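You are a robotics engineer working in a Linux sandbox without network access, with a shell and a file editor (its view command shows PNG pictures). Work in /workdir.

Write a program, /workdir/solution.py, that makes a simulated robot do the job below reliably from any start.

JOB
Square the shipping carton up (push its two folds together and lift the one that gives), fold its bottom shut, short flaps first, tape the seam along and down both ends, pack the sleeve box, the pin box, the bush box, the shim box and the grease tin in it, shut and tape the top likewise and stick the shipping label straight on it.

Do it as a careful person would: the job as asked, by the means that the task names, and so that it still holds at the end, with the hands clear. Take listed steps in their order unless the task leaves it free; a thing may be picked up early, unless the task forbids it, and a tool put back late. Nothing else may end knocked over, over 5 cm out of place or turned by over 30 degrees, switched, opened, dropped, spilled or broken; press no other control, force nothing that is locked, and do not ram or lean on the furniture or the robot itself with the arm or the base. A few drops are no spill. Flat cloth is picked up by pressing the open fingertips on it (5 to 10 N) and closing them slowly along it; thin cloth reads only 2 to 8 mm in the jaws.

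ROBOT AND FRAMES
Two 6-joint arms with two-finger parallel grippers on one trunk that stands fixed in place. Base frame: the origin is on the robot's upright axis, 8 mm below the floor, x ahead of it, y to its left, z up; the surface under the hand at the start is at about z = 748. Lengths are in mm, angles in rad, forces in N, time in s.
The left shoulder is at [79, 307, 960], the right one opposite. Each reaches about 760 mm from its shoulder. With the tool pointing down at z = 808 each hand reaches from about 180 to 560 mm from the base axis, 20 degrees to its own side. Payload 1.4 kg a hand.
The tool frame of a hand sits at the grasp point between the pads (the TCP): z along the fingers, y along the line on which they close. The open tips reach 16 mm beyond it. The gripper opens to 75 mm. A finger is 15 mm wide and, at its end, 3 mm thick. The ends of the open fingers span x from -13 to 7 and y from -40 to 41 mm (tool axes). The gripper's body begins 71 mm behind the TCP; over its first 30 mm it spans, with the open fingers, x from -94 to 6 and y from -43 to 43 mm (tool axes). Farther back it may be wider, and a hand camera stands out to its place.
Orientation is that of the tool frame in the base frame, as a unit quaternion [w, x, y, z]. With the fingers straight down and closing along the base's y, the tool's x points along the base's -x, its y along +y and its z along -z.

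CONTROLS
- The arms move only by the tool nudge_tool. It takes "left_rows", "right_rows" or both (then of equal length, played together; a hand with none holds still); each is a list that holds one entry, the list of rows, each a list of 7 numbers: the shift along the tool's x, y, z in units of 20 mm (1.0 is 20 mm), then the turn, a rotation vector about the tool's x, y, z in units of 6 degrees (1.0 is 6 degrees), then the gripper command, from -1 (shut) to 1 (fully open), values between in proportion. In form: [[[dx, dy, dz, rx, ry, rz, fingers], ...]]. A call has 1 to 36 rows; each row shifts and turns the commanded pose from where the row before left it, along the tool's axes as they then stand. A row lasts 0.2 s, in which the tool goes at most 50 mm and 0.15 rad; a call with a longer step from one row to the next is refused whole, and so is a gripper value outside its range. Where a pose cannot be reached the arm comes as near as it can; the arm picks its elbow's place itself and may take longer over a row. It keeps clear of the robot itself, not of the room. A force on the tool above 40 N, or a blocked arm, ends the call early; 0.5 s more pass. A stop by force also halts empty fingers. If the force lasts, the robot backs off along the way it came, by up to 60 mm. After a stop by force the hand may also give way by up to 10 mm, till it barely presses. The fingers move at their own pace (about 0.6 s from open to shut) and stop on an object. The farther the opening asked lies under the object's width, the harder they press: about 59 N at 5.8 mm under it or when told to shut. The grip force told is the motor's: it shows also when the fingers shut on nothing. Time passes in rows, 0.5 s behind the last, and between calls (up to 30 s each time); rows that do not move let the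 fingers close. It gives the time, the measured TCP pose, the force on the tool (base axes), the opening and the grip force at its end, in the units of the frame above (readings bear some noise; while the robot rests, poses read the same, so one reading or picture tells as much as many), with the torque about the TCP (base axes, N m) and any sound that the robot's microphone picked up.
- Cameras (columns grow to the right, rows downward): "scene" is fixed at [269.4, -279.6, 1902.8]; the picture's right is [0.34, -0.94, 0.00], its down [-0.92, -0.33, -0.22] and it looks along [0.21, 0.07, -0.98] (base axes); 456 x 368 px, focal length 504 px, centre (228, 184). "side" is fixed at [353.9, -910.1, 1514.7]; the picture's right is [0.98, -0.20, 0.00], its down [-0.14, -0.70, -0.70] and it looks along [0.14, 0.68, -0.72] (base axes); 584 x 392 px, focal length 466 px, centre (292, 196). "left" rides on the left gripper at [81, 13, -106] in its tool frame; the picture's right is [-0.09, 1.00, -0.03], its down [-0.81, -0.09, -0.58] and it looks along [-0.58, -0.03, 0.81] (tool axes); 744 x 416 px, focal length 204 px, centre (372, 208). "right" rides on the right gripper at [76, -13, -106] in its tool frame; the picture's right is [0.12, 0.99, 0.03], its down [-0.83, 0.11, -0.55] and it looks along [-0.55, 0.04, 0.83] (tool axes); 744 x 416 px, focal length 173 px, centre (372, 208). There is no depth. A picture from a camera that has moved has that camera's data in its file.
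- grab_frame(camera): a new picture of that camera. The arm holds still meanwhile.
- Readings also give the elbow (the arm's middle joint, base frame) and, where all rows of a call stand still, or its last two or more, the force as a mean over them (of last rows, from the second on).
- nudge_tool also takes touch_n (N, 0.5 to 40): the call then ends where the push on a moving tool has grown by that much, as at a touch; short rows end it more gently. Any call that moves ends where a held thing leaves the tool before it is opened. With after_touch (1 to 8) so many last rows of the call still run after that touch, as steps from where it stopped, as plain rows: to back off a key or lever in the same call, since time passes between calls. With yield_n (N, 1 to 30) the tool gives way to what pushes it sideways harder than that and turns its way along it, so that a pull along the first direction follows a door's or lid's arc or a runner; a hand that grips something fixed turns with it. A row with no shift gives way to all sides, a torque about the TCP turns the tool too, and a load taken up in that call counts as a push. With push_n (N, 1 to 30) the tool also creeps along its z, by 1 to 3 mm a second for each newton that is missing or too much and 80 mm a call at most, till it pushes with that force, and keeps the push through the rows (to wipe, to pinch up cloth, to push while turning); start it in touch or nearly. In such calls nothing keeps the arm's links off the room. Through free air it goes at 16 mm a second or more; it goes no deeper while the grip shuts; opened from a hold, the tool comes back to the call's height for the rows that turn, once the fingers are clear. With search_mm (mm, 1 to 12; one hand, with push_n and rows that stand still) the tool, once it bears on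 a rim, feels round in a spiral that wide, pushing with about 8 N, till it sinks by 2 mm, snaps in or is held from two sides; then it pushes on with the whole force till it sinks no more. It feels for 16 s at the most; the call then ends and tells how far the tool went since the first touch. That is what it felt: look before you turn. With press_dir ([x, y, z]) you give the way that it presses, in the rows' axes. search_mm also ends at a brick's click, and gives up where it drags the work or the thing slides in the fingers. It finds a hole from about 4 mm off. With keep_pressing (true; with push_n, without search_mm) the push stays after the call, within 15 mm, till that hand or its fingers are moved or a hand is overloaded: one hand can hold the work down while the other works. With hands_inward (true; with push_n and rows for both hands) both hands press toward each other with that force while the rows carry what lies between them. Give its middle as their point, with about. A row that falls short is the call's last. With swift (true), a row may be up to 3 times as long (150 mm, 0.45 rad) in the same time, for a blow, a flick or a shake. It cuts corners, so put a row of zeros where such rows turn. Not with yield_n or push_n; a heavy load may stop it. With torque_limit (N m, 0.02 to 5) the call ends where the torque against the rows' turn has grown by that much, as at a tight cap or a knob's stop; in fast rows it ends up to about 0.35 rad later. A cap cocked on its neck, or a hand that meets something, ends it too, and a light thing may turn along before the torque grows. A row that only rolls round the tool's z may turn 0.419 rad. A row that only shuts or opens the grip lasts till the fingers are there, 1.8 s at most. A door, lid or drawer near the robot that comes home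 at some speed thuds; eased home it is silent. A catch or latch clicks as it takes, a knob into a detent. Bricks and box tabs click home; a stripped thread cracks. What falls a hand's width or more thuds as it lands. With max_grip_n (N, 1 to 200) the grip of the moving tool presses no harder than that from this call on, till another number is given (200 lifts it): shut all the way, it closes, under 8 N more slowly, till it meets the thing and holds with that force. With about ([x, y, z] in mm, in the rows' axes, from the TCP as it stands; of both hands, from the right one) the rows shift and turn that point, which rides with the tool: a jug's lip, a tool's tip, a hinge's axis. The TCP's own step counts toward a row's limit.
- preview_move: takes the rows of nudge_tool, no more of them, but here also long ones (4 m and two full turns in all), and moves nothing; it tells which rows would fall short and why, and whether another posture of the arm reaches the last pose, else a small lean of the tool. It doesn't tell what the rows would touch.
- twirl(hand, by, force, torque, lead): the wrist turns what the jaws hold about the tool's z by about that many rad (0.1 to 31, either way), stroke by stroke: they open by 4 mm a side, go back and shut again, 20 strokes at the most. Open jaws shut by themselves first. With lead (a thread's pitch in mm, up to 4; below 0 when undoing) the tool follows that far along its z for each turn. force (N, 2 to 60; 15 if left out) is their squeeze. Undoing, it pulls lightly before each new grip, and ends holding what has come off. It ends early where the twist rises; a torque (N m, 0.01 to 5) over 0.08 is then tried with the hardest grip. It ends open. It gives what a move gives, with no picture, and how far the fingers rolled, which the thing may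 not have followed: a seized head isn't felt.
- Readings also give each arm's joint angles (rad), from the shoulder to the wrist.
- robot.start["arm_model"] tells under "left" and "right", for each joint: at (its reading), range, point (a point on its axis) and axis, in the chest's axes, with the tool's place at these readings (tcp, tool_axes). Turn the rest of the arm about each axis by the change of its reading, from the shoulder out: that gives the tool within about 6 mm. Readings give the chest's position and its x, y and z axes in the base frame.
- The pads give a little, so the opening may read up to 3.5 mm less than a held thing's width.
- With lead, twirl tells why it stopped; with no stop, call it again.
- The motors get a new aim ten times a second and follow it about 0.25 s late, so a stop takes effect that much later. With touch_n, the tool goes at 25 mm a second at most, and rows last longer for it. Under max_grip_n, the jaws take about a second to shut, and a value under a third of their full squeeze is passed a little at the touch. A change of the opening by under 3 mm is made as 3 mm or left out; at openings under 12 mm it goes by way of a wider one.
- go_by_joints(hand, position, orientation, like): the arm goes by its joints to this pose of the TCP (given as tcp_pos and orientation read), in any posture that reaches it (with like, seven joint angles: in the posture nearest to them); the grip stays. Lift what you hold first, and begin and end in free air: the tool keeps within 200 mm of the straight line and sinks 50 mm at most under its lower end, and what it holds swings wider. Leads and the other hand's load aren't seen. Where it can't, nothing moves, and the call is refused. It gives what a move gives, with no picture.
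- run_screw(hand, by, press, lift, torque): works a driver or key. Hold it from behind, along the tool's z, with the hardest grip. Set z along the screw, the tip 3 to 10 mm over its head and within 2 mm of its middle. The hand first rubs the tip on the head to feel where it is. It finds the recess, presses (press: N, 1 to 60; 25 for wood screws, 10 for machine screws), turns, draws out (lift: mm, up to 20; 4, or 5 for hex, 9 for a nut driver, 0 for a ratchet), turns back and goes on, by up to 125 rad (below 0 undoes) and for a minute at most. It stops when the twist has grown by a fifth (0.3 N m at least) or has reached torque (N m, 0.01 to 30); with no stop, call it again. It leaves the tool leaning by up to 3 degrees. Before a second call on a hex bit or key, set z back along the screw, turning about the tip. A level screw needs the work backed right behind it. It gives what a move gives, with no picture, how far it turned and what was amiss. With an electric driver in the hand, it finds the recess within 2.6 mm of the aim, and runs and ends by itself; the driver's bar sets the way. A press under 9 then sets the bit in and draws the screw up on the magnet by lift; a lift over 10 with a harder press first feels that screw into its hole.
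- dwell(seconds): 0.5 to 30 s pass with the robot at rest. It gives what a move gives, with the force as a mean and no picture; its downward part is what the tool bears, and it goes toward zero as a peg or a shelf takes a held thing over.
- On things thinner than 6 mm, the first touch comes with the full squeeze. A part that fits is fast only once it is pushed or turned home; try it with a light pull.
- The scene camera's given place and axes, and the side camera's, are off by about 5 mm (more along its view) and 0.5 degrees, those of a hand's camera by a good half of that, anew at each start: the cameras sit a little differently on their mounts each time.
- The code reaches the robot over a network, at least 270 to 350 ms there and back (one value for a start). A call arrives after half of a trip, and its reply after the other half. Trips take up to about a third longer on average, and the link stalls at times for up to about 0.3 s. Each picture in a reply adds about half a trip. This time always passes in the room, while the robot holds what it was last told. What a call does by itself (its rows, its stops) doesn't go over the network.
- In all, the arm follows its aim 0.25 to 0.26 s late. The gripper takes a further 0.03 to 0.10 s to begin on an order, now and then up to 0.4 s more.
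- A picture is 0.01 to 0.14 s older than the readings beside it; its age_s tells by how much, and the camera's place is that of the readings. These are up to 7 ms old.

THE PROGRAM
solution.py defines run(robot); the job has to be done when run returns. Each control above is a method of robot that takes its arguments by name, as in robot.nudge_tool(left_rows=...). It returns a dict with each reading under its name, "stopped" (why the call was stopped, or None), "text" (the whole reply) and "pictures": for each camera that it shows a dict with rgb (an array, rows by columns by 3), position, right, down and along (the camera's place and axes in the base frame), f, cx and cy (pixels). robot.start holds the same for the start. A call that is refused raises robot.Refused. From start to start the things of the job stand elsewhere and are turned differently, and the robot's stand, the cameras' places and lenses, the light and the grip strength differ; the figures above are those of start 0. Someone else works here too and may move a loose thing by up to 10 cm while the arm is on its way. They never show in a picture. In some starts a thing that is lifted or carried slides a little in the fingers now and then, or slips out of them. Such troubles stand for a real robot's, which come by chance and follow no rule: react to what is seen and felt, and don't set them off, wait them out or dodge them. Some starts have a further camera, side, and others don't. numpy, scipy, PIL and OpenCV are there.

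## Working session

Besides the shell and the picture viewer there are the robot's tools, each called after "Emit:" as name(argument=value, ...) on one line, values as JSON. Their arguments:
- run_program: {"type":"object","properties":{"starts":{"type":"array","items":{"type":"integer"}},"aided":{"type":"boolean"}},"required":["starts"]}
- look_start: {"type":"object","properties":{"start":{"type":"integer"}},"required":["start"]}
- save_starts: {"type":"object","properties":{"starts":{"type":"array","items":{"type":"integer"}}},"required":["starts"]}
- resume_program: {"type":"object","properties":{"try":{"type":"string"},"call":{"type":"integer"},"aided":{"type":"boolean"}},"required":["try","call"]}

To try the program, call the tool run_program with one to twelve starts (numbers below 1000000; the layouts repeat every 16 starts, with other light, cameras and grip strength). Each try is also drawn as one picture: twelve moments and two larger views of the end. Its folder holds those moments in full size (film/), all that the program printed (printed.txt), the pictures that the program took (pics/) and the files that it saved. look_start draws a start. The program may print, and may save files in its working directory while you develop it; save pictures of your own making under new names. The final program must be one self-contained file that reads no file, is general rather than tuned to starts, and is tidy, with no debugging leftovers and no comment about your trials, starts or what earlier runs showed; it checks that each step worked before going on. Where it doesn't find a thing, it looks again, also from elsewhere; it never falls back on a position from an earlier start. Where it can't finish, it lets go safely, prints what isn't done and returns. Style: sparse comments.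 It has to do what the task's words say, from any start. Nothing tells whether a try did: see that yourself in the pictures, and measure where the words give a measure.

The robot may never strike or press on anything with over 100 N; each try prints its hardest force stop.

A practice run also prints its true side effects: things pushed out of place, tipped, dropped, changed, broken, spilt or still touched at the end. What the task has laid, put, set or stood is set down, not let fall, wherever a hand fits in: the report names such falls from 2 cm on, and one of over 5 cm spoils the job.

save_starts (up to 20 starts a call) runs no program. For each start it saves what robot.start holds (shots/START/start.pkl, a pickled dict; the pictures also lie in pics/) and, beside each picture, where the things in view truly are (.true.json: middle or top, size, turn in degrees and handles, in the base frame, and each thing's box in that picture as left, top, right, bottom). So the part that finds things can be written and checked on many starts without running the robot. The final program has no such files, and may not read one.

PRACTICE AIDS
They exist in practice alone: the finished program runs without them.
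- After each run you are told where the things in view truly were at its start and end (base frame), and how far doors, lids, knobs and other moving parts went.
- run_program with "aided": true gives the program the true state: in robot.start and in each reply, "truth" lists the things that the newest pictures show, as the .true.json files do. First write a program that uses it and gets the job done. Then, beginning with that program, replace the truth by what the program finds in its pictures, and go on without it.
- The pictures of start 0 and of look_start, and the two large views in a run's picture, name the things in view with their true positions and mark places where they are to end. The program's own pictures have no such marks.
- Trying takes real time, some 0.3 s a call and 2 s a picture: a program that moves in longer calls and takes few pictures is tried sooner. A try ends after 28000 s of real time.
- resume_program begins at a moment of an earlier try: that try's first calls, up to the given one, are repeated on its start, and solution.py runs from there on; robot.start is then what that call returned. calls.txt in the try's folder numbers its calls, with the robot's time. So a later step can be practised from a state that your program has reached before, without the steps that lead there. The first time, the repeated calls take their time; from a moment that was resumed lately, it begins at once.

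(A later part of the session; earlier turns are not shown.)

```bash
cd /workdir && cat src/motion.py src/plan.py
```

```text
TIP = vec(2, 0, 15.5)
FINGER_EDGE = TIP, EY


class Arm:
    """One arm's wanted pose, and the command that gets the soft joints there against friction and load."""

    idle, edge, load = False, FINGER_EDGE, None

    def __init__(self, side, rig, reply):
        self.side, self.rig = side, rig
        self.read(reply)
        self.opening = self.gap
        self.unload()
        self.relax()

    @property
    def aim(self):
        return self.rig.tool(self.side, self.wanted)

    @property
    def p(self):
        return self.rig.tool(self.side, self.joints)[0]

    @property
    def R(self):
        return self.rig.tool(self.side, self.joints)[1]

    @property
    def tip(self):
        return self.p + self.R @ self.edge[0]

    def read(self, reply):
        self.joints = np.delete(vec(*reply[self.side + "_joint angles"]), 2)
        self.gap = reply[self.side + "_finger_gap"]
        self.force = vec(*reply.get(self.side + "_mean force", reply[self.side + "_ft_force"]))

    def unload(self):
        self.load, self.burden, self.carried = None, (0.0, np.zeros(3)), np.zeros((0, 4))

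    def relax(self):
        self.push = np.zeros(3)
        self.wanted = self.command = self.joints
        self.lead = np.zeros(6)

    def friction(self):
        load = np.abs(gravity(self.side, self.wanted))
        return (vec(5, 4, 4, 7, 7, 9) + vec(0, 1.9, 1.7, 5, 22, 0) * load) / 1000

    def step(self, p, R, opening, push):
        q = self.rig.posture(self.side, p, R)
        band = np.maximum(self.friction(), np.abs(self.lead) - 0.3 * np.abs(q - self.wanted))
        self.lead = np.clip(self.lead + 5 * (q - self.wanted), -band, band)
        ahead = WRIST_DELAY * (q - self.wanted)
        self.wanted, self.opening, self.push, self.idle = q, opening, push, False
        return np.r_[np.clip(q + ahead + self.lead + self.strain(q, R, push), *(LIMITS + (0.02, -0.02)).T), opening]

    def strain(self, q, R, push):
        weight, centre = self.burden
        wrench = np.r_[push + weight * EZ, np.cross(R @ centre, weight * EZ) + np.cross(R @ self.edge[0], push)]
        return wrench @ jacobian(self.side, q) / 1000 * (1 / STIFFNESS + GEAR_GIVE)

    def correct(self):
        miss = self.wanted - self.joints
        lead = np.where(miss * self.lead > 0, self.lead + miss, 0.7 * np.sign(miss) * self.friction())
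        lead = np.sign(miss) * np.clip(np.abs(lead), 0.7 * self.friction(), 3 * self.friction() + 0.01)
        self.lead = np.where(np.abs(miss) > vec(2, 2, 2, 4, 4, 10) / 1000, lead, self.lead)

    def row(self, order):
        (p, R), (p2, R2) = forward(self.side, self.command), forward(self.side, order)
        return [*(R.T @ (p2 - p) / 20).tolist(), *(turn_of(R.T @ R2) / (6 * DEG)).tolist(),
                float(np.clip(order[6] / 37.5 - 1, -1, 1))]


class Body:
    def __init__(self, robot):
        self.robot, self.last = robot, robot.start
        self.rig = Rig(robot.start)
        self.arms = {side: Arm(side, self.rig, robot.start) for side in SIGN}
        self.left, self.right = self.arms["left"], self.arms["right"]

    def view(self, camera):
        return View(self.rig, camera, self.robot.grab_frame(camera=camera)["pictures"][camera])

    def play(self, tracks, **options):
        """Plays equally long lists of (position, rotation, opening, push); gives the reason of a stop."""
        arms = [self.arms[side] for side in tracks]
        rows = []
        for steps in zip(*tracks.values()):
            orders = [arm.step(*step) for arm, step in zip(arms, steps)]
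            whole = np.array([arm.row(order) for arm, order in zip(arms, orders)])
            size = np.linalg.norm(whole[:, :6].reshape(-1, 2, 3), axis=2) / (2.35, 1.35)
            for remaining in range(1 + int(size.max()), 0, -1):
                rows.append([])
                for arm, order in zip(arms, orders):
                    part = np.r_[arm.command + (order[:6] - arm.command) / remaining, order[6]]
                    rows[-1].append(arm.row(part))
                    arm.command = part[:6]
        for first in range(0, len(rows), 36):
            batch = zip(*rows[first:first + 36])
            self.last = self.robot.nudge_tool(**{side + "_rows": [list(own)] for side, own in zip(tracks, batch)},
                                              **options)
            for arm in self.arms.values():
                arm.read(self.last)
            if self.last["stopped"] or "out of reach" in self.last["text"]:
                stop = self.last["stopped"] or "out of reach"
                for arm in arms:
                    arm.relax()
                    if stop == "out of reach":
                        self.anchor(arm)
                return stop
        return None

    def anchor(self, arm):
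        """Makes the command known again after a call that fell short."""
        p, R = forward(arm.side, arm.command)
        try:
            self.last = self.robot.go_by_joints(hand=arm.side, position=p.tolist(), like=np.insert(arm.command, 2, 0).tolist(),
                                                orientation=np.roll(Rotation.from_matrix(R).as_quat(), 1).tolist())
        except self.robot.Refused:
            return
        arm.read(self.last)

    def move(self, speed=150, spin=0.6, rest=0, **request):
        """Goes straight through the waypoints given as left= and right=; see at()."""
        paths = {side: request.pop(side) for side in SIGN if side in request}
        paths = {side: [path] if isinstance(path, tuple) else path for side, path in paths.items()}
        tracks = {side: [] for side in paths}
        here = {side: (*self.arms[side].aim, self.arms[side].opening, self.arms[side].push) for side in paths}
        for k in range(max(map(len, paths.values()))):
            goal = {side: [old if new is None else new for old, new in zip(here[side], at(*path[min(k, len(path) - 1)]))]
                    for side, path in paths.items()}
            twist = {side: turn_of(here[side][1].T @ goal[side][1]) for side in paths}
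            seconds = max(max(np.linalg.norm(goal[s][0] - here[s][0]) / speed, np.linalg.norm(twist[s]) / spin,
                              np.linalg.norm(goal[s][3] - here[s][3]) / 20) for s in paths)
            count = max(1, math.ceil(seconds / 0.2 - 1e-6))
            for side in paths:
                (p, R, _, push), (p2, _, opening, push2) = here[side], goal[side]
                tracks[side] += [(p + t * (p2 - p), R @ turn(t * twist[side]), opening, push + t * (push2 - push))
                                 for t in np.arange(1, count + 1) / count]
            here = goal
        return self.play({side: track + track[-1:] * rest for side, track in tracks.items()}, **request)

    def go(self, arm, *path, **options):
        return self.move(**{arm.side: list(path)}, **options)

    def both(self, path, **options):
        return self.move(**{side: [poses[side] for poses in path] for side in SIGN}, **options)

    def grip(self, arm, opening, **options):
        return self.go(arm, at(opening=opening), **options)

    def settle(self, *arms, within=1.5, tries=4):
        for _ in range(tries):
            arms = [arm for arm in arms if np.linalg.norm(arm.p - arm.aim[0]) > within]
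            if not arms:
                break
            for arm in arms:
                arm.correct()
            self.move(rest=1, **{arm.side: at() for arm in arms})

    def swing(self, **paths):
        """Goes through free air by these waypoints, with evenly turning joints."""
        tracks = {}
        for side, path in paths.items():
            q, opening, track = self.arms[side].wanted, self.arms[side].opening, []
            for point in [path] if isinstance(path, tuple) else path:
                p, R, new, _ = at(*point)
                opening = opening if new is None else new
                change = self.rig.posture(side, p, R) - q
                twists = np.array([jacobian(side, q + t * change) @ change for t in (0, 0.5, 1)])
                count = 1 + int((np.linalg.norm(twists.reshape(3, 2, 3), axis=2) / (44, 0.13)).max())
                track += [(*self.rig.tool(side, q + t * change), opening, np.zeros(3))
                          for t in np.arange(1, count + 1) / count]
                q = q + change
            tracks[side] = track
        count = max(map(len, tracks.values())) + 2
        return self.play({side: track + track[-1:] * (count - len(track)) for side, track in tracks.items()})


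def at(p=None, R=None, opening=None, push=None):
    """A waypoint: pose, opening (mm) and the force (N) to exert there. What is left out stays as it is."""
    return p, R, opening, push
def chain(a, b, count):
    return np.linspace(a, b, count)


FINGER = np.vstack([chain((5.5, 1.5, 14, 1.5), (2, 5.5, -20, 5.5), 7), chain((-1.5, 1.5, 14, 1.5), (-28, 5.5, -20, 5.5), 8),
                    chain((-13, 5, -15, 5), (-22, 9, -40, 9), 3), chain((0, 7, -30, 7), (-8, 16, -58, 16), 3),
                    chain((-36, 7, -30, 7), (-45, 16, -58, 16), 3), [(-28, 16, -58, 16), (-62, 10, -54, 10), (-82, 10, -62, 10)]])
PALM = np.vstack([[(x, y, -81, 14) for x in chain(-85, -4, 5) for y in chain(-34, 34, 4)],
                  chain((-44, 0, -105, 31), (-44, 0, -185, 33), 4), chain((0, 0, -127, 13), (70, 0, -127, 13), 5)])


def hand_balls(opening):
    """The hand as balls (x, y, z, radius) in the tool's axes."""
    finger = FINGER + (0, opening / 2, 0, 0)
    return np.vstack([finger, finger * (1, -1, 1, 1), PALM, [(88, y, -120, 20) for y in (-14, 14)]])


def arm_balls(side, q):
    shoulder, elbow, wrist, hand = arm_points(side, q)
    across = vec(-SIGN[side] * math.sin(q[0]), math.cos(q[0]), 0)
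    pitch = q[1] + q[2]
    bow = elbow - 60 * (math.cos(pitch) * np.cross(across, EZ) - math.sin(pitch) * EZ)
    motor = hand - np.cross(across, hand - wrist) * 0.9
    points = np.vstack([chain(shoulder, elbow, 7), chain(bow, wrist, 7), chain(wrist, motor, 3)[1:], (wrist + hand) / 2,
                        (60, -300 * SIGN[side], 930)])
    return np.c_[points, [48] + [38] * 5 + [46] + [36] * 8 + [30, 36, 45]]


def placed(balls, p, R):
    return np.c_[p + balls[:, :3] @ R.T, balls[:, 3]]


class Room:
    """Blocks that the arms have to keep off."""

    def __init__(self, blocks):
        blocks = np.array(blocks)
        edges = blocks[:, (4, 2, 1)] - blocks[:, :1]
        self.half = np.linalg.norm(edges, axis=2) / 2
        self.axes = edges / self.half[..., None] / 2
        self.middle = (self.axes * blocks.mean(1, keepdims=True)).sum(2)

    def distance(self, balls):
        return self.distances(balls).min()

    def distances(self, balls):
        local = np.abs((balls[:, :3] @ self.axes.reshape(-1, 3).T).reshape(len(balls), -1, 3) - self.middle) - self.half
        outside = np.sqrt((np.maximum(local, 0) ** 2).sum(2)) + np.minimum(local.max(2), 0)
        return outside.min(1) - balls[:, 3]


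def ball_distance(a, b):
    return (cdist(a[:, :3], b[:, :3]) - a[:, 3:] - b[:, 3]).min()


LINK_ROOM = vec(0, 0, 0, 20)
STAND = Room([block(vec(-150, -460, 500), 280 * EX, 920 * EY, 402 * EZ)])


class Planner(Body):
    def balls(self, arm, q, opening=None):
        own = np.vstack([hand_balls(arm.opening if opening is None else opening), arm.carried])
        return placed(own, *self.rig.tool(arm.side, q, weight=0)), arm_balls(arm.side, q)

    def partner(self, arm):
        return self.left if arm is self.right else self.right

    def judge(self, arm, blocks, opening=None, other=None):
        """A function that tells how far a posture stays from the blocks, the stand and the other arm."""
        room, partner = Room(blocks), self.partner(arm)
        hand2, links2 = self.balls(partner, partner.wanted if other is None else other)
        others = np.vstack([hand2, links2 + LINK_ROOM])

        def clearance(q):
            hand, links = self.balls(arm, q, opening)
            return min(room.distance(np.vstack([hand, links[7:-1]])), STAND.distance(hand) - 5,
                       STAND.distance(links[7:-1]) - 28,
                       ball_distance(np.vstack([hand, links + LINK_ROOM]), others))
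        return clearance

    def comfort(self, room, poses, floor):
        """How freely the arms stand at these poses: 1 is ample, under 0 they touch something or fall short."""
        postures = {side: self.rig.posture(side, *pose[:2], exact=False) for side, pose in poses.items()}
        worst = min(map(margin, postures.values())) / 0.3
        if worst <= floor:
            return worst
        whole = []
        for side, arm in self.arms.items():
            if side in poses:
                q, (p, R, opening, push) = postures[side], at(*poses[side])
                if push is not None and push.any():
                    worst = min(worst, margin(q + arm.strain(q, R, push)) / 0.15)
                own = np.vstack([hand_balls(opening), arm.carried])
                from_tips = np.linalg.norm(np.cross(own[:, :3] - arm.edge[0], arm.edge[1]), axis=1)
                hand, links = placed(own, p, R), arm_balls(side, q)
                worst = min(worst, (room.distances(hand) / np.clip(0.12 * from_tips, 1, 15))[from_tips > 14].min(),
                            room.distance(links[7:-1]) / 20, STAND.distance(hand) / 20,
                            (STAND.distance(links[7:-1]) - 30) / 20)
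            else:
                hand, links = self.balls(arm, arm.wanted)
            whole.append(np.vstack([hand, links + LINK_ROOM]))
        return min(worst, ball_distance(*whole) / 20)

    def choose(self, plan, low, high, what, least=0.1):
        """Varies the style of a plan, which yields rooms and poses, from the middle of its range till it is comfortable."""
        def rate(style, floor):
            worst = 1.0
            for step in plan(*style):
                worst = min(worst, self.comfort(*step, floor) if isinstance(step, tuple) else step)
                if worst <= floor:
                    break
            return worst

        low, high, chance = vec(*low), vec(*high), np.random.default_rng(0)
        results, seeds = [], [(low + high) / 2]
        for enough in (0.7, 0.5, 0.35, 0.25, 0.15, 0.1):
            value = -math.inf
            for attempt in range(len(seeds) + 55 * len(low)):
                if attempt < len(seeds):
                    style = seeds[attempt]
                else:
                    reach = min(attempt / 150 + 0.05, chance.choice([0.02, 0.06, 0.15, 0.5]))
                    style = np.clip(best + (high - low) * chance.normal(0, reach, len(low)), low, high)
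                rating = rate(style, value)
                if rating > value:
                    best, value = style, rating
                if value >= 1:
                    break
            results.append((value, *best))
            if max(results)[0] >= max(enough, least):
                break
            seeds = chance.uniform(low, high, (30 * len(low), len(low)))
        value, *best = max(results)
        note(what, vec(*best), round(value, 2), len(results), explain(plan(*best), value))
        if value < least:
            raise NoRoom(f"there is no room to {what}")
        return best

    def route(self, arm, goal, clearance):
        start, side = arm.wanted, arm.side
        ends = [(forward(side, q)[0], min(clearance(q) - 1.5, 18)) for q in (start, goal)]

        def free(a, b):
            count = 2 + int(np.abs((b - a) * (500, 500, 400, 250, 180, 120)).max() / 14)
            for t in sorted(np.arange(1, count + 1) / count, key=lambda t: (t * 2.618) % 1):
                q = a + t * (b - a)
                p = forward(side, q)[0]
                if clearance(q) < min(18, *(room + 0.2 * np.linalg.norm(p - end) for end, room in ends)):
                    return False
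            return True

        if free(start, goal):
            return [goal]
        chance = np.random.default_rng(0)
        trees = [[(start, None)], [(goal, None)]]
        for attempt in range(600):
            own, far = trees[attempt % 2], trees[1 - attempt % 2]
            node = own[0 if attempt < 8 else chance.integers(len(own))]
            p, R = forward(side, node[0])
            wild = min(1, attempt // 2 / 12)
            lift = EZ * chance.uniform(1 - wild, 1) - R[:, 2] * chance.uniform(0, wild) + chance.normal(0, 0.4 * wild, 3)
            q = inverse(side, p + 90 * lift, R)
            q = q + chance.uniform(0, wild) * (far[0][0] - q) * (chance.random(6) < 0.3)
            q = np.clip(q, LIMITS[:, 0] + (0.08, 0.08, 0.55, 0.08, 0.08, 0.08), LIMITS[:, 1] - 0.08)
            if not free(node[0], q):
                continue
            own.append((q, node))
            for target in sorted(far, key=lambda n: np.abs(n[0] - q).sum())[:2]:
                if free(q, target[0]):
                    halves = []
                    for link in (own[-1], target):
                        halves.append([])
                        while link:
                            halves[-1].append(link[0])
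                            link = link[1]
                    path = halves[attempt % 2][::-1] + halves[1 - attempt % 2]
                    for k in range(len(path) - 2, 0, -1):
                        if free(path[k - 1], path[k + 1]):
                            del path[k]
                    return path[1:]
        raise Failure(f"the {side} arm finds no free way")

    def travel(self, arm, p, R, opening=None, blocks=None):
        """Goes round everything to a pose."""
        goal = self.rig.posture(arm.side, p, R)
        if margin(goal) < -0.02:
            raise Failure(f"the {arm.side} arm does not reach {p.round()}")
        partner = self.partner(arm)
        if partner.idle and ball_distance(np.vstack(self.balls(arm, goal)), np.vstack(self.balls(partner, partner.wanted))) < 50:
            self.withdraw(partner)
        clearance = self.judge(arm, self.obstacles() if blocks is None else blocks, opening)
        if clearance(goal) < -6:
            raise Failure(f"the {arm.side} hand has no room at {p.round()}")
        stop = self.swing(**{arm.side: [(*self.rig.tool(arm.side, q), opening) for q in self.route(arm, goal, clearance)]})
        if stop:
            raise Failure(f"the {arm.side} arm was stopped on its way")

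    def withdraw(self, arm):
        s = SIGN[arm.side]
        home = vec(270, -430 * s, 1000)
        if np.linalg.norm(arm.aim[0] - home) > 20:
            self.travel(arm, home, turn(-0.45 * s * EZ) @ turn(2.9 * EY))
```

```bash
cd /workdir && cat src/things.py src/dbg.py exp/common.py build.py
```

```text
CARD, LENGTH, WIDTH, FLAP, INSET = 3.7, 220.0, 150.0, 76.4, 3.0
HALF_HEIGHT = (48.1, 44.1, 48.1, 44.1)


def panels(opening, flaps=np.zeros((2, 4))):
    """Walls and flaps, seen from the front wall's outer middle: x along it, y to the top, z to the back wall."""
    side = WIDTH * vec(math.cos(opening), 0, math.sin(opening))
    a, b = vec(-LENGTH / 2, 0, CARD), vec(LENGTH / 2, 0, CARD)
    creases = [a, b, b + side, a + side, a]
    bodies = []
    for k, half in enumerate(HALF_HEIGHT):
        run = creases[k + 1] - creases[k]
        along = unit(run)
        out = vec(along[2], 0, -along[0])
        bodies.append(block(creases[k] - half * EY, run, 2 * half * EY, CARD * out))
        for end, angles in zip((-EY, EY), flaps):
            c, s = math.cos(angles[k]), math.sin(angles[k])
            face = s * end + c * out
            bodies.append(block(creases[k] + INSET * along + half * end + CARD / 2 * (out - face),
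                                run - 2 * INSET * along, FLAP * (c * end - s * out), CARD * face))
    return np.array(bodies)


def flat_carton(x):
    return vec(x[0], x[1], 0) + panels(2 * DEG) @ turn(x[2] * EZ).T


class Carton:
    """Its middle and axes (as in panels), its opening and its flaps: bottom, top by front, right, back, left."""

    def __init__(self, p, R):
        self.p, self.R, self.opening, self.flaps = p, R, 2 * DEG, np.zeros((2, 4))

    def bodies(self, opening=None, flaps=None):
        own = panels(self.opening if opening is None else opening, self.flaps if flaps is None else flaps)
        return self.p + (own - own[::3].mean((0, 1))) @ self.R.T

    def origin(self):
        return self.bodies()[0].mean(0) - CARD / 2 * self.R[:, 2]

    @property
    def upper(self):
        return int(self.R[2, 1] > 0)

    @property
    def seam(self):
        """The long direction, to the right."""
        return self.R[:, 0] * np.sign(-self.R[1, 0])

    @property
    def ahead(self):
        return np.cross(EZ, self.seam)

    def hinge(self, toward):
        """The number, crease middle and outward direction of the upper flap that faces this way."""
        walls = self.bodies()[::3]
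        k = int(np.argmax((walls[:, 1] - walls[:, 0]) @ toward))
        return k, walls[k].mean(0) + HALF_HEIGHT[k] * EZ, unit(walls[k, 1] - walls[k, 0])

    def on_flap(self, toward, angle, radius, off=0.0):
        _, middle, out = self.hinge(toward)
        c, s = math.cos(angle * DEG), math.sin(angle * DEG)
        return middle + radius * (c * EZ - s * out) + (CARD / 2 + off) * (s * EZ + c * out)

    def track(self, rig, views, shift=8, opening=0.05, flaps=0.0, learn=False):
        def shape(x):
            bodies = (self.bodies(x[3], x[4:].reshape(2, 4)) - self.p) @ turn(x[2] * EZ).T
            return bodies + (x[0], x[1], -bodies[..., 2].min())

        guess = np.r_[self.p[:2], 0, self.opening, self.flaps.ravel()]
        spread = np.r_[shift, shift, shift / 100, opening, np.ravel(flaps + 0 * self.flaps)] + 1e-3
        x, doubt, seen = fit(rig, views, shape, guess, spread, card_rim, (20, 14, 9, 6, 4, 2.5, 2.5), learn)
        self.p = shape(x)[::3].mean((0, 1)) + rig.table * EZ
        self.R, self.opening, self.flaps = turn(x[2] * EZ) @ self.R, x[3], x[4:].reshape(2, 4)
        note("track", self.p, (x - guess)[:3] / (1, 1, DEG), x[3:] / DEG, doubt[:4] / (1, 1, DEG, DEG), round(seen, 2))
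        return seen


class Thing:
    grip = 200

    def __init__(self, shape, p, R, weight=0.0, balls=np.zeros((0, 4))):
        self.shape, self.p, self.R, self.weight, self.balls = np.array(shape), p, R, weight, balls

    def bodies(self):
        return self.p + self.shape @ self.R.T

    def moved(self, p, R):
        other = copy.copy(self)
        other.p, other.R = p, R
        return other

    def held(self, hold, opening, up=0):
        return self.p + self.R @ hold[0] + up * EZ, self.R @ hold[1], opening


class Item(Thing):
    """A box or tin; p is the middle of its underside."""

    grip = 15

    def __init__(self, name, size, p, yaw):
        self.name, self.size, self.round = name, vec(*size), "tin" in name
        radius = size[2] / 2
        grid = [np.linspace(-1, 1, 2 + int(length / 30)) * (length / 2 - 0.7 * radius) for length in size[:2]]
        super().__init__([(CORNERS - (0.5, 0.5, 0)) * size], p, turn(yaw * EZ), 0.7,
                         np.array([(x, y, radius, radius) for x in grid[0] for y in grid[1]]))

    @property
    def wide(self):
        return min(75, self.size[1] + 22)

    def hold(self, tilt, heading):
        R = hand(level(heading if self.round else 180 * (heading > 0)), tilt)
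        return (self.size[2] - 6) * EZ - R @ vec(-1, 0, 8), R


ROLLER, HANDLE = vec(141.5, -50.5, 29), vec(-50, -17.5, 24)
GUN_SHAPE = ([block(vec(-153, -29, 0), 135 * EX, 23 * EY, 48 * EZ), block(vec(80, -62, 0), 74 * EX, 45 * EY, 55 * EZ)]
             + [vec(35, 7, 0) + block(vec(-55, -23, 0), 110 * EX, 46 * EY, 57 * EZ) @ turn(a * DEG * EZ).T
                for a in (0, 45, 90, 135)])
GUN_BALLS = np.vstack([chain((-140, -17, 29, 22), (-30, -17, 29, 22), 5),
                       [(35 + 38 * math.cos(a), 7 + 38 * math.sin(a), z, 18) for a in np.arange(10) * math.pi / 5 for z in (19, 40)],
                       [(x, y, z, 10) for x, y in ((141.5, -50.5), (122, -34), (100, -25)) for z in (12, 29, 46)]])
import pickle, os, time, base64, zlib, traceback
np.set_printoptions(precision=1, suppress=True, linewidth=200)
_print = print
_log = open("log.txt", "w")
def print(*args, **kw):
    _print(*args, **kw, file=_log, flush=True)
note = print
class Spy:
    def __init__(s, robot):
        s.r, s.start, s.Refused, s.n, s.truth, s.pics, s.tag = robot, robot.start, robot.Refused, 0, {}, 0, ""
        s.note(robot.start)
    def note(s, reply):
        s.fresh = {t["name"]: t for t in reply.get("truth", [])}
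        s.truth.update(s.fresh)
    def __getattr__(s, name):
        def call(**kw):
            s.n += 1
            reply = getattr(s.r, name)(**kw)
            s.note(reply)
            if reply.get("stopped"): print("STOP", s.n, reply["stopped"][:110])
            if "out of reach" in reply.get("text", "") and name == "nudge_tool": print("SHORT", s.n, reply["text"].split("arm can:")[1].split("\n")[0][:110])
            if name != "grab_frame":
                open("text.txt", "a").write(f"{s.n} " + " | ".join(l for l in reply.get("text", "").split("\n") if not l.startswith(("left_", "right_", "chest"))) + " LAG " + str([np.round(1000 * (a.command - np.delete(reply[k + "_joint angles"], 2))).astype(int).tolist() for k, a in J.arms.items() if k + "_joint angles" in reply]) + "\n")
            if name == "grab_frame":
                os.makedirs("d", exist_ok=True)
                pickle.dump(dict(pictures={kw["camera"]: reply["pictures"][kw["camera"]]}, truth=list(s.fresh.values()), rig=vars(J.rig)), open(f"d/{s.n:04d}_{kw['camera']}{s.tag}.pkl", "wb"))
            return reply
        return call
def snap(*cams, tag=""):
    S.tag = tag and "_" + tag
    for c in cams: S.grab_frame(camera=c)
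    S.tag = ""
def _pack(o, memo):
    if isinstance(o, Spy): return ("__spy__",)
    if type(o).__name__ in globals() and type(o) is globals()[type(o).__name__] and hasattr(o, "__dict__"):
        if id(o) not in memo:
            memo[id(o)] = d = {"__cls__": type(o).__name__}
            d.update({k: _pack(v, memo) for k, v in vars(o).items()})
        return memo[id(o)]
    if isinstance(o, dict): return {k: _pack(v, memo) for k, v in o.items() if k not in ("pictures", "truth")}
    if isinstance(o, (list, tuple)): return type(o)(_pack(v, memo) for v in o)
    return o
def _unpack(o, memo):
    if isinstance(o, tuple) and len(o) == 1 and isinstance(o[0], str) and o[0] == "__spy__": return S
    if isinstance(o, dict) and "__cls__" in o:
        if id(o) not in memo:
            memo[id(o)] = x = object.__new__(globals()[o["__cls__"]])
            vars(x).update({k: _unpack(v, memo) for k, v in o.items() if k != "__cls__"})
        return memo[id(o)]
    if isinstance(o, dict): return {k: _unpack(v, memo) for k, v in o.items()}
    if isinstance(o, (list, tuple)): return type(o)(_unpack(v, memo) for v in o)
    return o
def mark(name):
    pickle.dump((S.n, S.truth, _pack(J, {})), open(f"mark_{name}.pkl", "wb"))
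    print(f"== {name} call {S.n} t {J.last['time_s']:.0f}")
RESUME = None
def run(robot):
    global S, J
    S = Spy(robot)
    names = list(STEPS)
    if RESUME:
        S.n, old, d = pickle.loads(zlib.decompress(base64.b64decode(RESUME[1])))
        S.truth = {**old, **S.truth}
        d["__cls__"] = "Job"
        J = _unpack(d, {})
        names = names[names.index(RESUME[0]) + 1:] if RESUME[0] in names else names
    else:
        J = Job(S)
    try:
        for name in names:
            getattr(J, name)(); mark(name)
    except Exception:
        print(traceback.format_exc()[-900:])
def down(heading, tilt=0.0, roll=0.0, lean=0.0):
    return turn(heading * DEG * EZ) @ turn(lean * DEG * EX) @ turn((180 - tilt) * DEG * EY) @ turn(roll * DEG * EZ)
def brief(arm, tag=""):
    print(tag, arm.side[0], np.round(arm.p), "off", arm.p - arm.aim[0], "F", arm.force)
def ang(*names):
    th = {"".join(w[0] if w != "back" else "k" for w in n.split()[2:]): t for n, t in S.fresh.items() if "shipping carton" in n}
    if "kw" in th: th["w"] = {"now": 180 - th["kw"]["now"]}
    for n in ("lw", "rw"):
        if n in th: th["w"] = th[n]
    return " ".join(f"{n}={th[n]['now']:.1f}" if n in th else f"{n}=?" for n in names) + " in " + str([int(v) for v in th["i"]["top"]] + [int(th["i"]["yaw"])] if "i" in th else "") + (f" tilt {th['']['tilt']}" if "" in th else "")
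def flatframe():
    t = S.truth["shipping carton inside"]
    u = turn(t["yaw"] * DEG * EZ) @ EX; v = np.cross(EZ, u)
    return vec(*t["top"]) + 42 * v - 78.7 * EZ, u, v
def explain(steps, value):
    if value >= 0.8: return ""
    out = []
    for k, step in enumerate(steps):
        if not isinstance(step, tuple): out.append((step, f"{k} value")); continue
        room, poses = step
        whole = []
        for side, arm in J.arms.items():
            if side in poses:
                p, R, opening = poses[side][:3]
                q = J.rig.posture(side, p, R, exact=False)
                own = np.vstack([hand_balls(opening), arm.carried]); ft = np.linalg.norm(np.cross(own[:, :3] - arm.edge[0], arm.edge[1]), axis=1)
                h, links = placed(own, p, R), arm_balls(side, q)
                d = np.where(ft > 14, room.distances(h) / np.clip(0.12 * ft, 1, 15), 9)
                t = f"{k}{side[0]} "
                if len(poses[side]) > 3: out.append((margin(q + arm.strain(q, R, poses[side][3])) / .15, t + "strain"))
                out += [(margin(q) / .3, t + "J%d" % (1 + np.minimum(q - LIMITS[:, 0] - (0, 0, .455, 0, 0, 0), LIMITS[:, 1] - q).argmin())), (d.min(), t + f"ball{own[d.argmin(), :3].round().astype(int).tolist()}@{h[d.argmin(), :3].round().astype(int).tolist()}"), (room.distance(links[7:-1]) / 20, t + "link"), (min(STAND.distance(h), STAND.distance(links[7:-1]) - 30) / 20, t + "stand")]
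            else: h, links = J.balls(arm, arm.wanted)
            whole.append(np.vstack([h, links + LINK_ROOM]))
        out.append((ball_distance(*whole) / 20, f"{k} arms"))
    return " | ".join(f"{v:.2f} {t}" for v, t in sorted(out)[:3])
class Common(Packer):
    def inland(self, points): return points[:, 0].min() - 360
    def locate(self, item):
        snap("scene"); t = S.truth[item.name]
        item.p, item.R = vec(*t["centre"][:2], self.rig.table), turn(t["yaw"] * DEG * EZ)
    def obstacles(self, without=None):
        carton = without is None or not isinstance(without, Carton)
        B = [block(vec(160, -900, self.rig.table - 40), 900 * EX, 1800 * EY, 40 * EZ)]
        for n, t in S.truth.items():
            if "size" in t and len(t["size"]) == 3 and "carton" not in n:
                if "gun" in n:
                    if len(self.right.carried): continue
                    if hasattr(self, "gun"): B += list(self.gun.bodies()); continue
                    G = turn(t["yaw"] * DEG * EZ); o = vec(*t["centre"][:2], self.rig.table)
                    B += [o + b @ G.T for b in GUN_SHAPE]; continue
                if n in getattr(self, "items", {}):
                    if self.items[n] not in (without, self.left.load, self.right.load): B += list(self.items[n].bodies())
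                    continue
                R = turn(t["yaw"] * DEG * EZ); s = np.maximum(t["size"], 2)
                B.append(t["centre"] + (CORNERS - .5) * s @ R.T)
        if carton and hasattr(self, "carton"): B += list(self.carton.bodies())
        return B
    def calibrate(self):
        c, u, v = flatframe()
        rig = self.rig
        rng = np.random.default_rng(3)
        views = []
        ring = np.array([c + x * u + y * v for x in np.linspace(-110, 260, 9) for y in np.linspace(-123, 123, 6) if abs(x - 75) > 180 or abs(y) > 120])
        park = {o: (vec(200, -SIGN[o] * 560, 980), down(-SIGN[o] * 60, 10), 0) for o in SIGN}
        self.swing(**park); views.append(self.view("scene"))
        for s in SIGN:
            w = View(rig, s, self.robot.start["pictures"][s])
            poses = []; cl = self.judge(self.arms[s], self.obstacles())
            while len(poses) < 150:
                p = vec(rng.uniform(230, 680), rng.uniform(-520, 300), c[2] + rng.uniform(120, 260))
                hd = math.degrees(math.atan2(p[1] + 300 * SIGN[s], p[0] - 60))
                R = turn(hd * DEG * EZ) @ turn((180 - rng.uniform(-35, 70)) * DEG * EY) @ turn(rng.uniform(-60, 60) * DEG * EX) @ turn(rng.uniform(-115, 115) * DEG * EZ)
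                if margin(inverse(s, p, R)) < 0.08: continue
                w.p, w.R = p + R @ rig.mount[s][0], R @ rig.mount[s][1]
                if w.p[2] < c[2] + 150 or w.p[0] < 170: continue
                px = w.project(ring)
                ok = w.shows(px) & ~((np.abs(px[:, 0] - 372) < np.minimum(110, px[:, 1] - 190)))
                if ok.mean() > 0.7 and np.linalg.norm(w.p - ring.mean(0)) < 400 and (p - c) @ v < 120 and cl(inverse(s, p, R)) > 40: poses.append(inverse(s, p, R))
            Q = np.array(poses); pick = [0]
            while len(pick) < 11: pick.append(np.min([np.linalg.norm((Q - Q[i]) * (3, 1.5, 1, 1, 1, .6), axis=1) for i in pick], 0).argmax())
            while pick:
                q = self.arms[s].wanted
                i = min(pick, key=lambda i: np.abs(Q[i] - q).sum()); pick.remove(i)
                self.travel(self.arms[s], *rig.tool(s, Q[i]), blocks=[b + 35 * EZ for b in self.obstacles()]); views.append(self.view(s))
            self.travel(self.arms[s], *park[s])
        self.flat, doubt, seen = fit(rig, views, flat_carton, [c[0], c[1], math.atan2(u[1], u[0])], [2, 2, .005], card_rim, (30, 25, 20, 12, 8, 5, 3, 2.5, 2.5), True)
        self.bodies = flat_carton(self.flat) + rig.table * EZ
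        print(len(views), c, self.flat, doubt, seen, rig.table)
        if hasattr(fit, "debug"): print("slack", fit.debug[0][44:].reshape(-1, 6).std(0) * [1, 1, 1, 1e3, 1e3, 1e3])
    def true_gun(self):
        g = S.truth["red tape gun"]
        return Thing(GUN_SHAPE, vec(*g["centre"][:2], self.rig.table), turn(g["yaw"] * DEG * EZ), 4.1, GUN_BALLS)
    def begin(self):
        R = turn(self.flat[2] * EZ)
        self.carton = Carton(vec(*self.flat[:2], self.rig.table) + R @ vec(75, 0, 6.3), R)
    def axes(self):
        u = turn(self.flat[2] * EZ) @ EX
        return vec(*self.flat[:2], self.rig.table), u, np.cross(EZ, u)
    def best(self, arm, options, opening=None, blocks=None, show=True):
        cl = self.judge(arm, self.obstacles(False)[1:] if blocks is None else blocks, opening)
        out = []
        for k, (p, R) in enumerate(options):
            q = self.rig.posture(arm.side, p, R)
            out.append((min(margin(q) * 100, cl(q)), k, round(margin(q), 2), round(cl(q))))
        if show: print("best", max(out))
        return options[max(out)[1]]
    def peek(self, arm, target, eye, tag="", clear=15):
        rng = np.random.default_rng(0); rig = self.rig; seat, axes = rig.mount[arm.side]
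        cl = self.judge(arm, self.obstacles()); out = []
        for k in range(1500):
            R = down(rng.uniform(-180, 180), rng.uniform(-40, 90), rng.uniform(-180, 180))
            p = eye - R @ seat; d = (target - eye) @ R @ axes
            if d[2] <= 0 or abs(d[0] / d[2]) > 1 or not -0.7 < d[1] / d[2] < 0.0: continue
            q = rig.posture(arm.side, p, R)
            if margin(q) > 0.05: out.append((np.hypot(*d[:2]) / d[2] + 0.1 * np.abs(q - arm.wanted).sum(), q))
        for _, q in sorted(out, key=lambda o: o[0]):
            if cl(q) > clear:
                self.travel(arm, *rig.tool(arm.side, q)); snap(arm.side, tag=tag); return
        print("no look", eye)
def gunstate():
    g = S.fresh.get("red tape gun")
    return (str([g["centre"], g["handles"][0], g["tilt"]]) if g else "") + str([(n, t) for n, t in S.fresh.items() if "tape" in n and "gun" not in n])
#!/usr/bin/env python3
"""build.py exp/X.py [RUN[:start] MARK]: dev solution.py; with RUN MARK embeds the state after that step."""
import sys,glob,base64,zlib,pickle,os
lib=[f for f in ('base','vision','motion','plan','things','job') if os.path.exists(f'/workdir/src/{f}.py')]
parts=[open(f'/workdir/src/{f}.py').read().strip('\n') for f in lib]
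if sys.argv[1]!='final': parts+=[open('/workdir/src/dbg.py').read(),open('/workdir/exp/common.py').read(),open(sys.argv[1]).read()]
if len(sys.argv)>2:
    run,*st=sys.argv[2].split(':');d=glob.glob('/workdir/runs/%03d_*%s'%(int(run),'start'+st[0] if st else ''))[0]
    raw=open(f'{d}/mark_{sys.argv[3]}.pkl','rb').read()
    parts.append(f'RESUME = ({sys.argv[3]!r}, {base64.b64encode(zlib.compress(raw))!r})')
    print('resume try',os.path.basename(d),'call',pickle.loads(raw)[0])
open('/workdir/solution.py','w').write('\n\n\n'.join(parts)+'\n')
compile(open('/workdir/solution.py').read(),'solution.py','exec')
```

```bash
cd /workdir && sed -n 1,270p src/job.py
```

```text
NO_PUSH = np.zeros(3)


def hand(ahead, tilt=0.0, lean=0.0, roll=0.0):
    """The tool pointing down, rolled, leant to the left and then tilted toward the level direction ahead (degrees)."""
    return frame(EZ, ahead) @ turn(-tilt * DEG * EY) @ turn(lean * DEG * EX) @ turn(math.pi * EY) @ turn(roll * DEG * EZ)


def tip_at(point, R, opening=0, tip=TIP):
    return point - R @ tip, R, opening


def shifted(pose, shift):
    return (pose[0] + shift, *pose[1:])


def level(heading):
    return vec(math.cos(heading * DEG), math.sin(heading * DEG), 0)


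def gun_hold(tilt, roll):
    return HANDLE, hand(EX, tilt, 0, roll)


def roller_at(point, pull, lean, hold):
    """The tool's pose for the gun's roller at this point, with the handle leant (degrees) the way of the pull."""
    down = -math.cos(lean * DEG) * EZ - math.sin(lean * DEG) * pull
    R = frame(np.cross(EZ, pull), down)
    return point + R @ (hold[0] - ROLLER), R @ hold[1], 0


WORK = gun_hold(20, 180)


class Packer(Planner):
    def look(self, arm, target, heading, tilt, distance, leeway=1.0):
        room = Room(self.obstacles())

        def pose(heading, tilt, roll, distance):
            R = hand(level(heading), tilt, 0, roll)
            return target - distance * R[:, 2], R, arm.opening

        middle, spread = vec(heading, tilt, 0, distance), vec(30 * leeway, 20 * leeway, 90, 0.25 * distance)
        style = self.choose(lambda *style: [(room, {arm.side: pose(*style)})], middle - spread, middle + spread, "look")
        self.travel(arm, *pose(*style))
        arm.idle = True
        return self.view(arm.side)

    def watch(self, **doubts):
        views = [self.look(self.right, self.carton.p, 45, 45, 210), self.look(self.left, self.carton.p, -50, 50, 210),
                 self.view("scene")]
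        if self.carton.track(self.rig, views, **doubts) < 0.15:
            raise Failure("the carton is not where it should be")

    def drag(self, goal, heading):
        """Slides the flat carton under the open fingertips."""
        carton, right = self.carton, self.right
        room = Room(self.obstacles())
        yaw = wrap(heading - math.atan2(carton.R[1, 1], carton.R[0, 1]))
        ends = (carton.p, 0), (vec(*goal[:2], carton.p[2]), yaw)

        def poses(heading, tilt):
            return [tip_at(p + 6.3 * EZ, turn(yaw * EZ) @ hand(level(heading), tilt), 75, TIP + 5 * EX) for p, yaw in ends]

        first, last = poses(*self.choose(lambda *style: [(room, {"right": pose}) for pose in poses(*style)],
                                         (-40, 0), (70, 40), "slide the carton"))
        self.travel(right, *shifted(first, 30 * EZ))
        self.go(right, first, at(push=-13 * EZ), speed=40)
        self.go(right, last, speed=60, spin=0.2, rest=1)
        self.go(right, at(push=NO_PUSH), shifted(last, 40 * EZ))
        carton.p, carton.R = ends[1][0], turn(yaw * EZ) @ carton.R
        self.watch(shift=15, opening=0)

    def square(self):
        carton, left, right = self.carton, self.left, self.right
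        c, u, v = carton.origin(), carton.R[:, 0], carton.R[:, 1]
        others = self.obstacles(without=carton)
        rooms = {a: Room(others + list(c + panels(a * DEG) @ carton.R.T)) for a in (2, 60, 90, 135)}

        def pin(along, tilt, lean):
            return tip_at(c + along * u - 124.5 * v + CARD * EZ, hand(v, tilt, lean, 90))

        def scoop(angle, across, lean, heading, roll):
            R = turn(heading * DEG * EZ) @ hand(v, 0, lean, roll)
            radial, radius = math.cos(angle * DEG) * u + math.sin(angle * DEG) * EZ, max(130, 146 - angle / 2)
            point = c + 110 * u + across * v + CARD * EZ + radius * radial - 6 * np.cross(radial, v)
            return tip_at(point, R, 75, TIP - 40.5 * EY)

        def plan(*style):
            yield rooms[2], {"left": pin(*style[:3]), "right": shifted(scoop(1, *style[3:]), 16 * u)}
            for angle in (135, 90, 60):
                yield rooms[angle], {"left": pin(*style[:3]), "right": scoop(angle, *style[3:])}

        style = self.choose(plan, (-20, 30, -25, -36, 34, -30, -20), (30, 40, 15, -20, 50, 20, 20), "square the carton")
        pose = pin(*style[:3])
        self.travel(left, *shifted(pose, 25 * EZ - 10 * v))
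        self.go(left, shifted(pose, 3 * EZ - 10 * v), speed=40)
        self.settle(left, within=1)
        self.go(left, shifted(pose, 3 * EZ + 6 * v), speed=20, rest=1)
        self.go(left, shifted(pose, 6 * v), at(push=3 * v - 12 * EZ), speed=20, rest=1)
        pose = scoop(1, *style[3:])
        self.travel(right, *shifted(pose, 16 * u + 30 * EZ))
        self.go(right, shifted(pose, 16 * u), speed=30)
        self.settle(right, within=1)
        self.go(right, shifted(pose, 14 * u - 3 * EZ), shifted(pose, -7 * u - 3 * EZ), speed=20, rest=1)
        self.go(right, *[scoop(a, *style[3:]) for a in (8, 16, 24)], speed=30)
        self.go(right, *[scoop(a, *style[3:]) for a in range(33, 144, 10)], speed=70, rest=2)
        note(ang("w"))
        self.go(right, *[scoop(a, *style[3:]) for a in range(133, 90, -10)], speed=70)
        note(ang("w"))
        self.go(right, shifted(scoop(90, *style[3:]), 45 * u), speed=25)
        note(ang("w"))
        self.go(left, at(push=NO_PUSH), at(left.aim[0] + 20 * EZ - 25 * v))
        carton.opening = 83 * DEG
        carton.p += c - carton.origin()
        self.watch(opening=0.15)
        note(ang("w"))

    def tip_up(self, arm, goal, yaw):
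        """Stands the lying carton on its far end: lifts its upper flap, carries it pinched and eases it over."""
        carton = self.carton
        u, v = carton.seam, carton.ahead
        own = carton.bodies() - carton.p
        flap = int(np.argmax(own.mean(1) @ (EZ - v)))
        far, near, half = (own @ v).max(), (own @ v).min(), own[..., 2].max()
        heel, tip = far * v - half * EZ, (near + 22) * v + (half - CARD / 2) * EZ
        first, last = carton.p + heel, vec(*goal[:2], self.rig.table) - turn(yaw * EZ) @ (half * v)
        others, stages = self.obstacles(without=carton), {}
        for angle in (0, 8, 16, 25, 32, 37, 42, 47, 52, 55, 65, 74, 82, 90):
            t = np.clip((angle - 32) / 20, 0, 1)
            R = turn(t * yaw * EZ) @ turn(-angle * DEG * u)
            p = first + t * (last - first) - R @ heel + 25 * (25 < angle < 55) * EZ
            stages[angle] = p, R, Room(others + list(p + np.delete(own, flap, axis=0) @ R.T))

        def pose(angle, style, opening, back=0):
            p, R, _ = stages[angle]
            along, heading = style
            askew = turn((angle - np.clip(angle, 25, 65)) * DEG * u)
            return tip_at(p + R @ (tip + along * u - back * v), R @ askew @ hand(v, 90, heading, -90 * SIGN[arm.side]), opening)

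        def plan(*style):
            for angle, opening, back in ((0, 40, 35), (90, 40, 30), (65, 0, 0), (52, 0, 0), (32, 0, 0), (25, 0, 0), (0, 40, 0)):
                yield stages[angle][2], {arm.side: pose(angle, style, opening, back)}

        style = self.choose(plan, (-25, -40), (25, 40), "stand the carton up")
        self.travel(arm, *pose(0, style, 40, 35))
        self.go(arm, pose(0, style, 40), speed=50)
        self.settle(arm)
        self.go(arm, *[pose(a, style, 16) for a in (0, 8, 16, 25)], speed=50, rest=1)
        self.grip(arm, 0)
        note(ang("w"), arm.p - arm.aim[0], arm.gap)
        self.go(arm, at(push=1.7 * EZ), *[pose(a, style, 0) for a in (32, 37, 42, 47, 52)], speed=70, spin=0.3, rest=1)
        self.settle(arm, within=4)
        note(ang("w"), arm.p - arm.aim[0], arm.gap)
        self.go(arm, (*pose(55, style, 0), NO_PUSH), pose(65, style, 0), pose(74, style, 0),
                *[pose(a, style, 16) for a in (82, 90)], speed=45, spin=0.3, rest=1)
        note(ang("w"), arm.p - arm.aim[0], arm.gap)
        self.go(arm, at(opening=40), at(), pose(90, style, 40, 35), speed=60)
        arm.idle = True
        carton.p, carton.R = stages[90][0], stages[90][1] @ carton.R
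        self.watch(shift=15, opening=0.1, flaps=0.1)
        note(ang("w", "kbf", "ftf"))

    def shift(self, goal, heading, squeeze=6):
        """Slides the standing carton."""
        carton = self.carton
        yaw = wrap(heading * DEG - math.atan2(carton.ahead[1], carton.ahead[0]))
        way = vec(*goal, carton.p[2]) - carton.p
        self.clasp([(carton.p + t * way, turn(t * yaw * EZ), 0) for t in np.linspace(0, 1, 5)], squeeze,
                   (76, 0, -10), (84, 0, 25))

    def lay_over(self):
        """Rolls the standing carton onto its far side."""
        carton = self.carton
        held, stages = carton.p - 20 * carton.ahead, []
        for angle in range(0, 91, 15):
            R = turn(-angle * DEG * carton.seam)
            p = held + 0.6 * angle * carton.ahead
            p[2] = self.rig.table - ((carton.bodies() - held) @ R.T)[..., 2].min() + 8 * (0 < angle < 60)
            stages.append((p, R, 0.9 * (0 < angle < 90)))
        self.clasp(stages, 7, (78, 0, 0), (88, 90, 0))

    def clasp(self, stages, squeeze, low, high):
        """Moves the carton between the left pads and the right fingertips through (held point, turn, lift) stages."""
        carton = self.carton
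        u, v, held = carton.seam, carton.ahead, stages[0][0]
        others = self.obstacles(without=carton)
        rooms = [Room(others + list(p + (carton.bodies() - held) @ R.T)) for p, R, _ in stages]
        yaws = [math.atan2(R @ u @ v, R @ u @ u) for _, R, _ in stages]

        def hands(k, style, off=0, force=squeeze):
            p, R, lift = stages[k]
            pitch, spin, up, tilt, lean, roll, follow = style
            pads = R @ turn(spin * DEG * u) @ hand(u, pitch)
            prop = turn((yaws[-1] / 2 + follow * (yaws[k] - yaws[-1] / 2)) * EZ) @ hand(v, tilt, lean, -roll)
            return {"left": (*tip_at(p + up * EZ - (116 + off) * R @ u, pads, 50), lift * EZ + force * R @ u),
                    "right": (*tip_at(p + up * EZ + (117 + off) * R @ u, prop), lift * EZ - force * R @ u)}

        def plan(*style):
            for k in range(len(stages) - 1, -1, -2):
                yield rooms[k], hands(k, style)
            for k in (0, -1):
                yield rooms[k], hands(k, style, 25, 0)

        style = self.choose(plan, (*low, 0, 25, 0, 0), (*high, 70, 70, 110, 1), "move the carton")
        for side, arm in self.arms.items():
            self.travel(arm, *hands(0, style, 25)[side][:3])
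        self.move(**hands(0, style, 8, 0), speed=50)
        self.settle(*self.arms.values())
        self.both([hands(0, style, 0, force) for force in range(squeeze + 1)], speed=20)
        for k in range(1, len(stages)):
            self.both([hands(k, style)], speed=50, spin=0.3, rest=1)
            note(ang("w"), self.left.p - self.left.aim[0], self.right.p - self.right.aim[0])
        self.both([hands(-1, style, 0, force) for force in range(squeeze, -1, -1)] + [hands(-1, style, 25, 0)], speed=40)
        self.left.idle = self.right.idle = True
        p, R, _ = stages[-1]
        carton.p, carton.R = p + R @ (carton.p - held), R @ carton.R
        self.watch(shift=15)

    def bend(self, poses, first, last, force):
        """Follows the flaps from their first angles (one for each hand), pushing as hard as they turn out to need."""
        arms = [self.arms[side] for side in first]
        floor = vec(*first.values())
        angles, forces, asked = floor, np.full(len(arms), force), floor.min()
        for _ in range(18):
            steps = np.linspace(asked, min(last, angles.min() + 12 + asked / 6), 5)[1:]
            asked = steps[-1]
            self.move(**{side: [poses(side, max(a, first[side]), 0, f * min(1, max(a, first[side]) / 12)) for a in steps]
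                         for side, f in zip(first, forces)}, speed=40, rest=1)
            lag = vec(*[(arm.aim[0] - arm.p) @ unit(arm.push) for arm in arms])
            angles, forces = np.maximum(asked, floor) - lag, np.clip(forces + 0.09 * lag, 0.4 * force, 2 * force)
            note(round(asked), angles, forces, ang("lbf", "rbf", "fbf", "kbf") if not self.carton.upper else ang("ltf", "rtf", "ftf", "ktf"))
            if angles.min() > last - 4:
                break

    def crease(self, toward, goal, force, slope, low, high, aid=None):
        """Folds two opposite flaps at once, so that the pushes on the carton cancel. The right hand's faces this way."""
        carton = self.carton
        ahead = carton.ahead
        numbers = [carton.hinge(s * toward)[0] for s in SIGN.values()]
        rest = np.delete(carton.bodies(), [3 * k + 1 + carton.upper for k in numbers + [1, 3]], axis=0)
        rooms = Room(self.obstacles()), Room(self.obstacles(without=carton) + list(rest))

        def pose(style, side, angle, off=0, force=0):
            s = SIGN[side]
            tilt, lean, roll = np.reshape(style, (2, 3))[int(s > 0)]
            point = carton.on_flap(s * toward, angle, 57, off + 3 + 19 * math.tan(max(0, slope - angle) * DEG))
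            point -= s * carton.seam * 15 * math.tan(lean * DEG) * np.clip((50 - angle) / 30, 0, 1) * abs(toward @ ahead)
            point -= 50 * carton.seam * bool(aid and s < 0)
            inward = -s * toward * math.cos(max(slope, angle) * DEG) - EZ * math.sin(max(slope, angle) * DEG)
            return *tip_at(point, hand(ahead, tilt, s * lean, -s * roll)), force * inward

        def plan(*style):
            for room, angle, off in ((rooms[1], goal, 0), (rooms[0], 0, 20), (rooms[1], 0.6 * goal, 0), (rooms[1], 30, 0)):
                yield room, {side: pose(style, side, angle, off) for side in SIGN}

        def touch(*sides):
            for side in sides:
                self.travel(self.arms[side], *poses(side, 0, 20)[:3])
            self.move(**{side: poses(side, 0, 8) for side in sides}, speed=40)
            self.settle(*[self.arms[side] for side in sides])
            self.move(**{side: poses(side, 0) for side in sides}, speed=20)

        poses = functools.partial(pose, self.choose(plan, low, high, "fold the flaps"))
        if aid:
            away = self.hold_down(numbers[0], aid, poses("left", aid))
            touch("left")
            self.bend(poses, {"left": 0}, aid, force)
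            carton.flaps[carton.upper, numbers[0]] = aid * DEG
            self.go(self.right, at(push=NO_PUSH), *away, speed=70)
```

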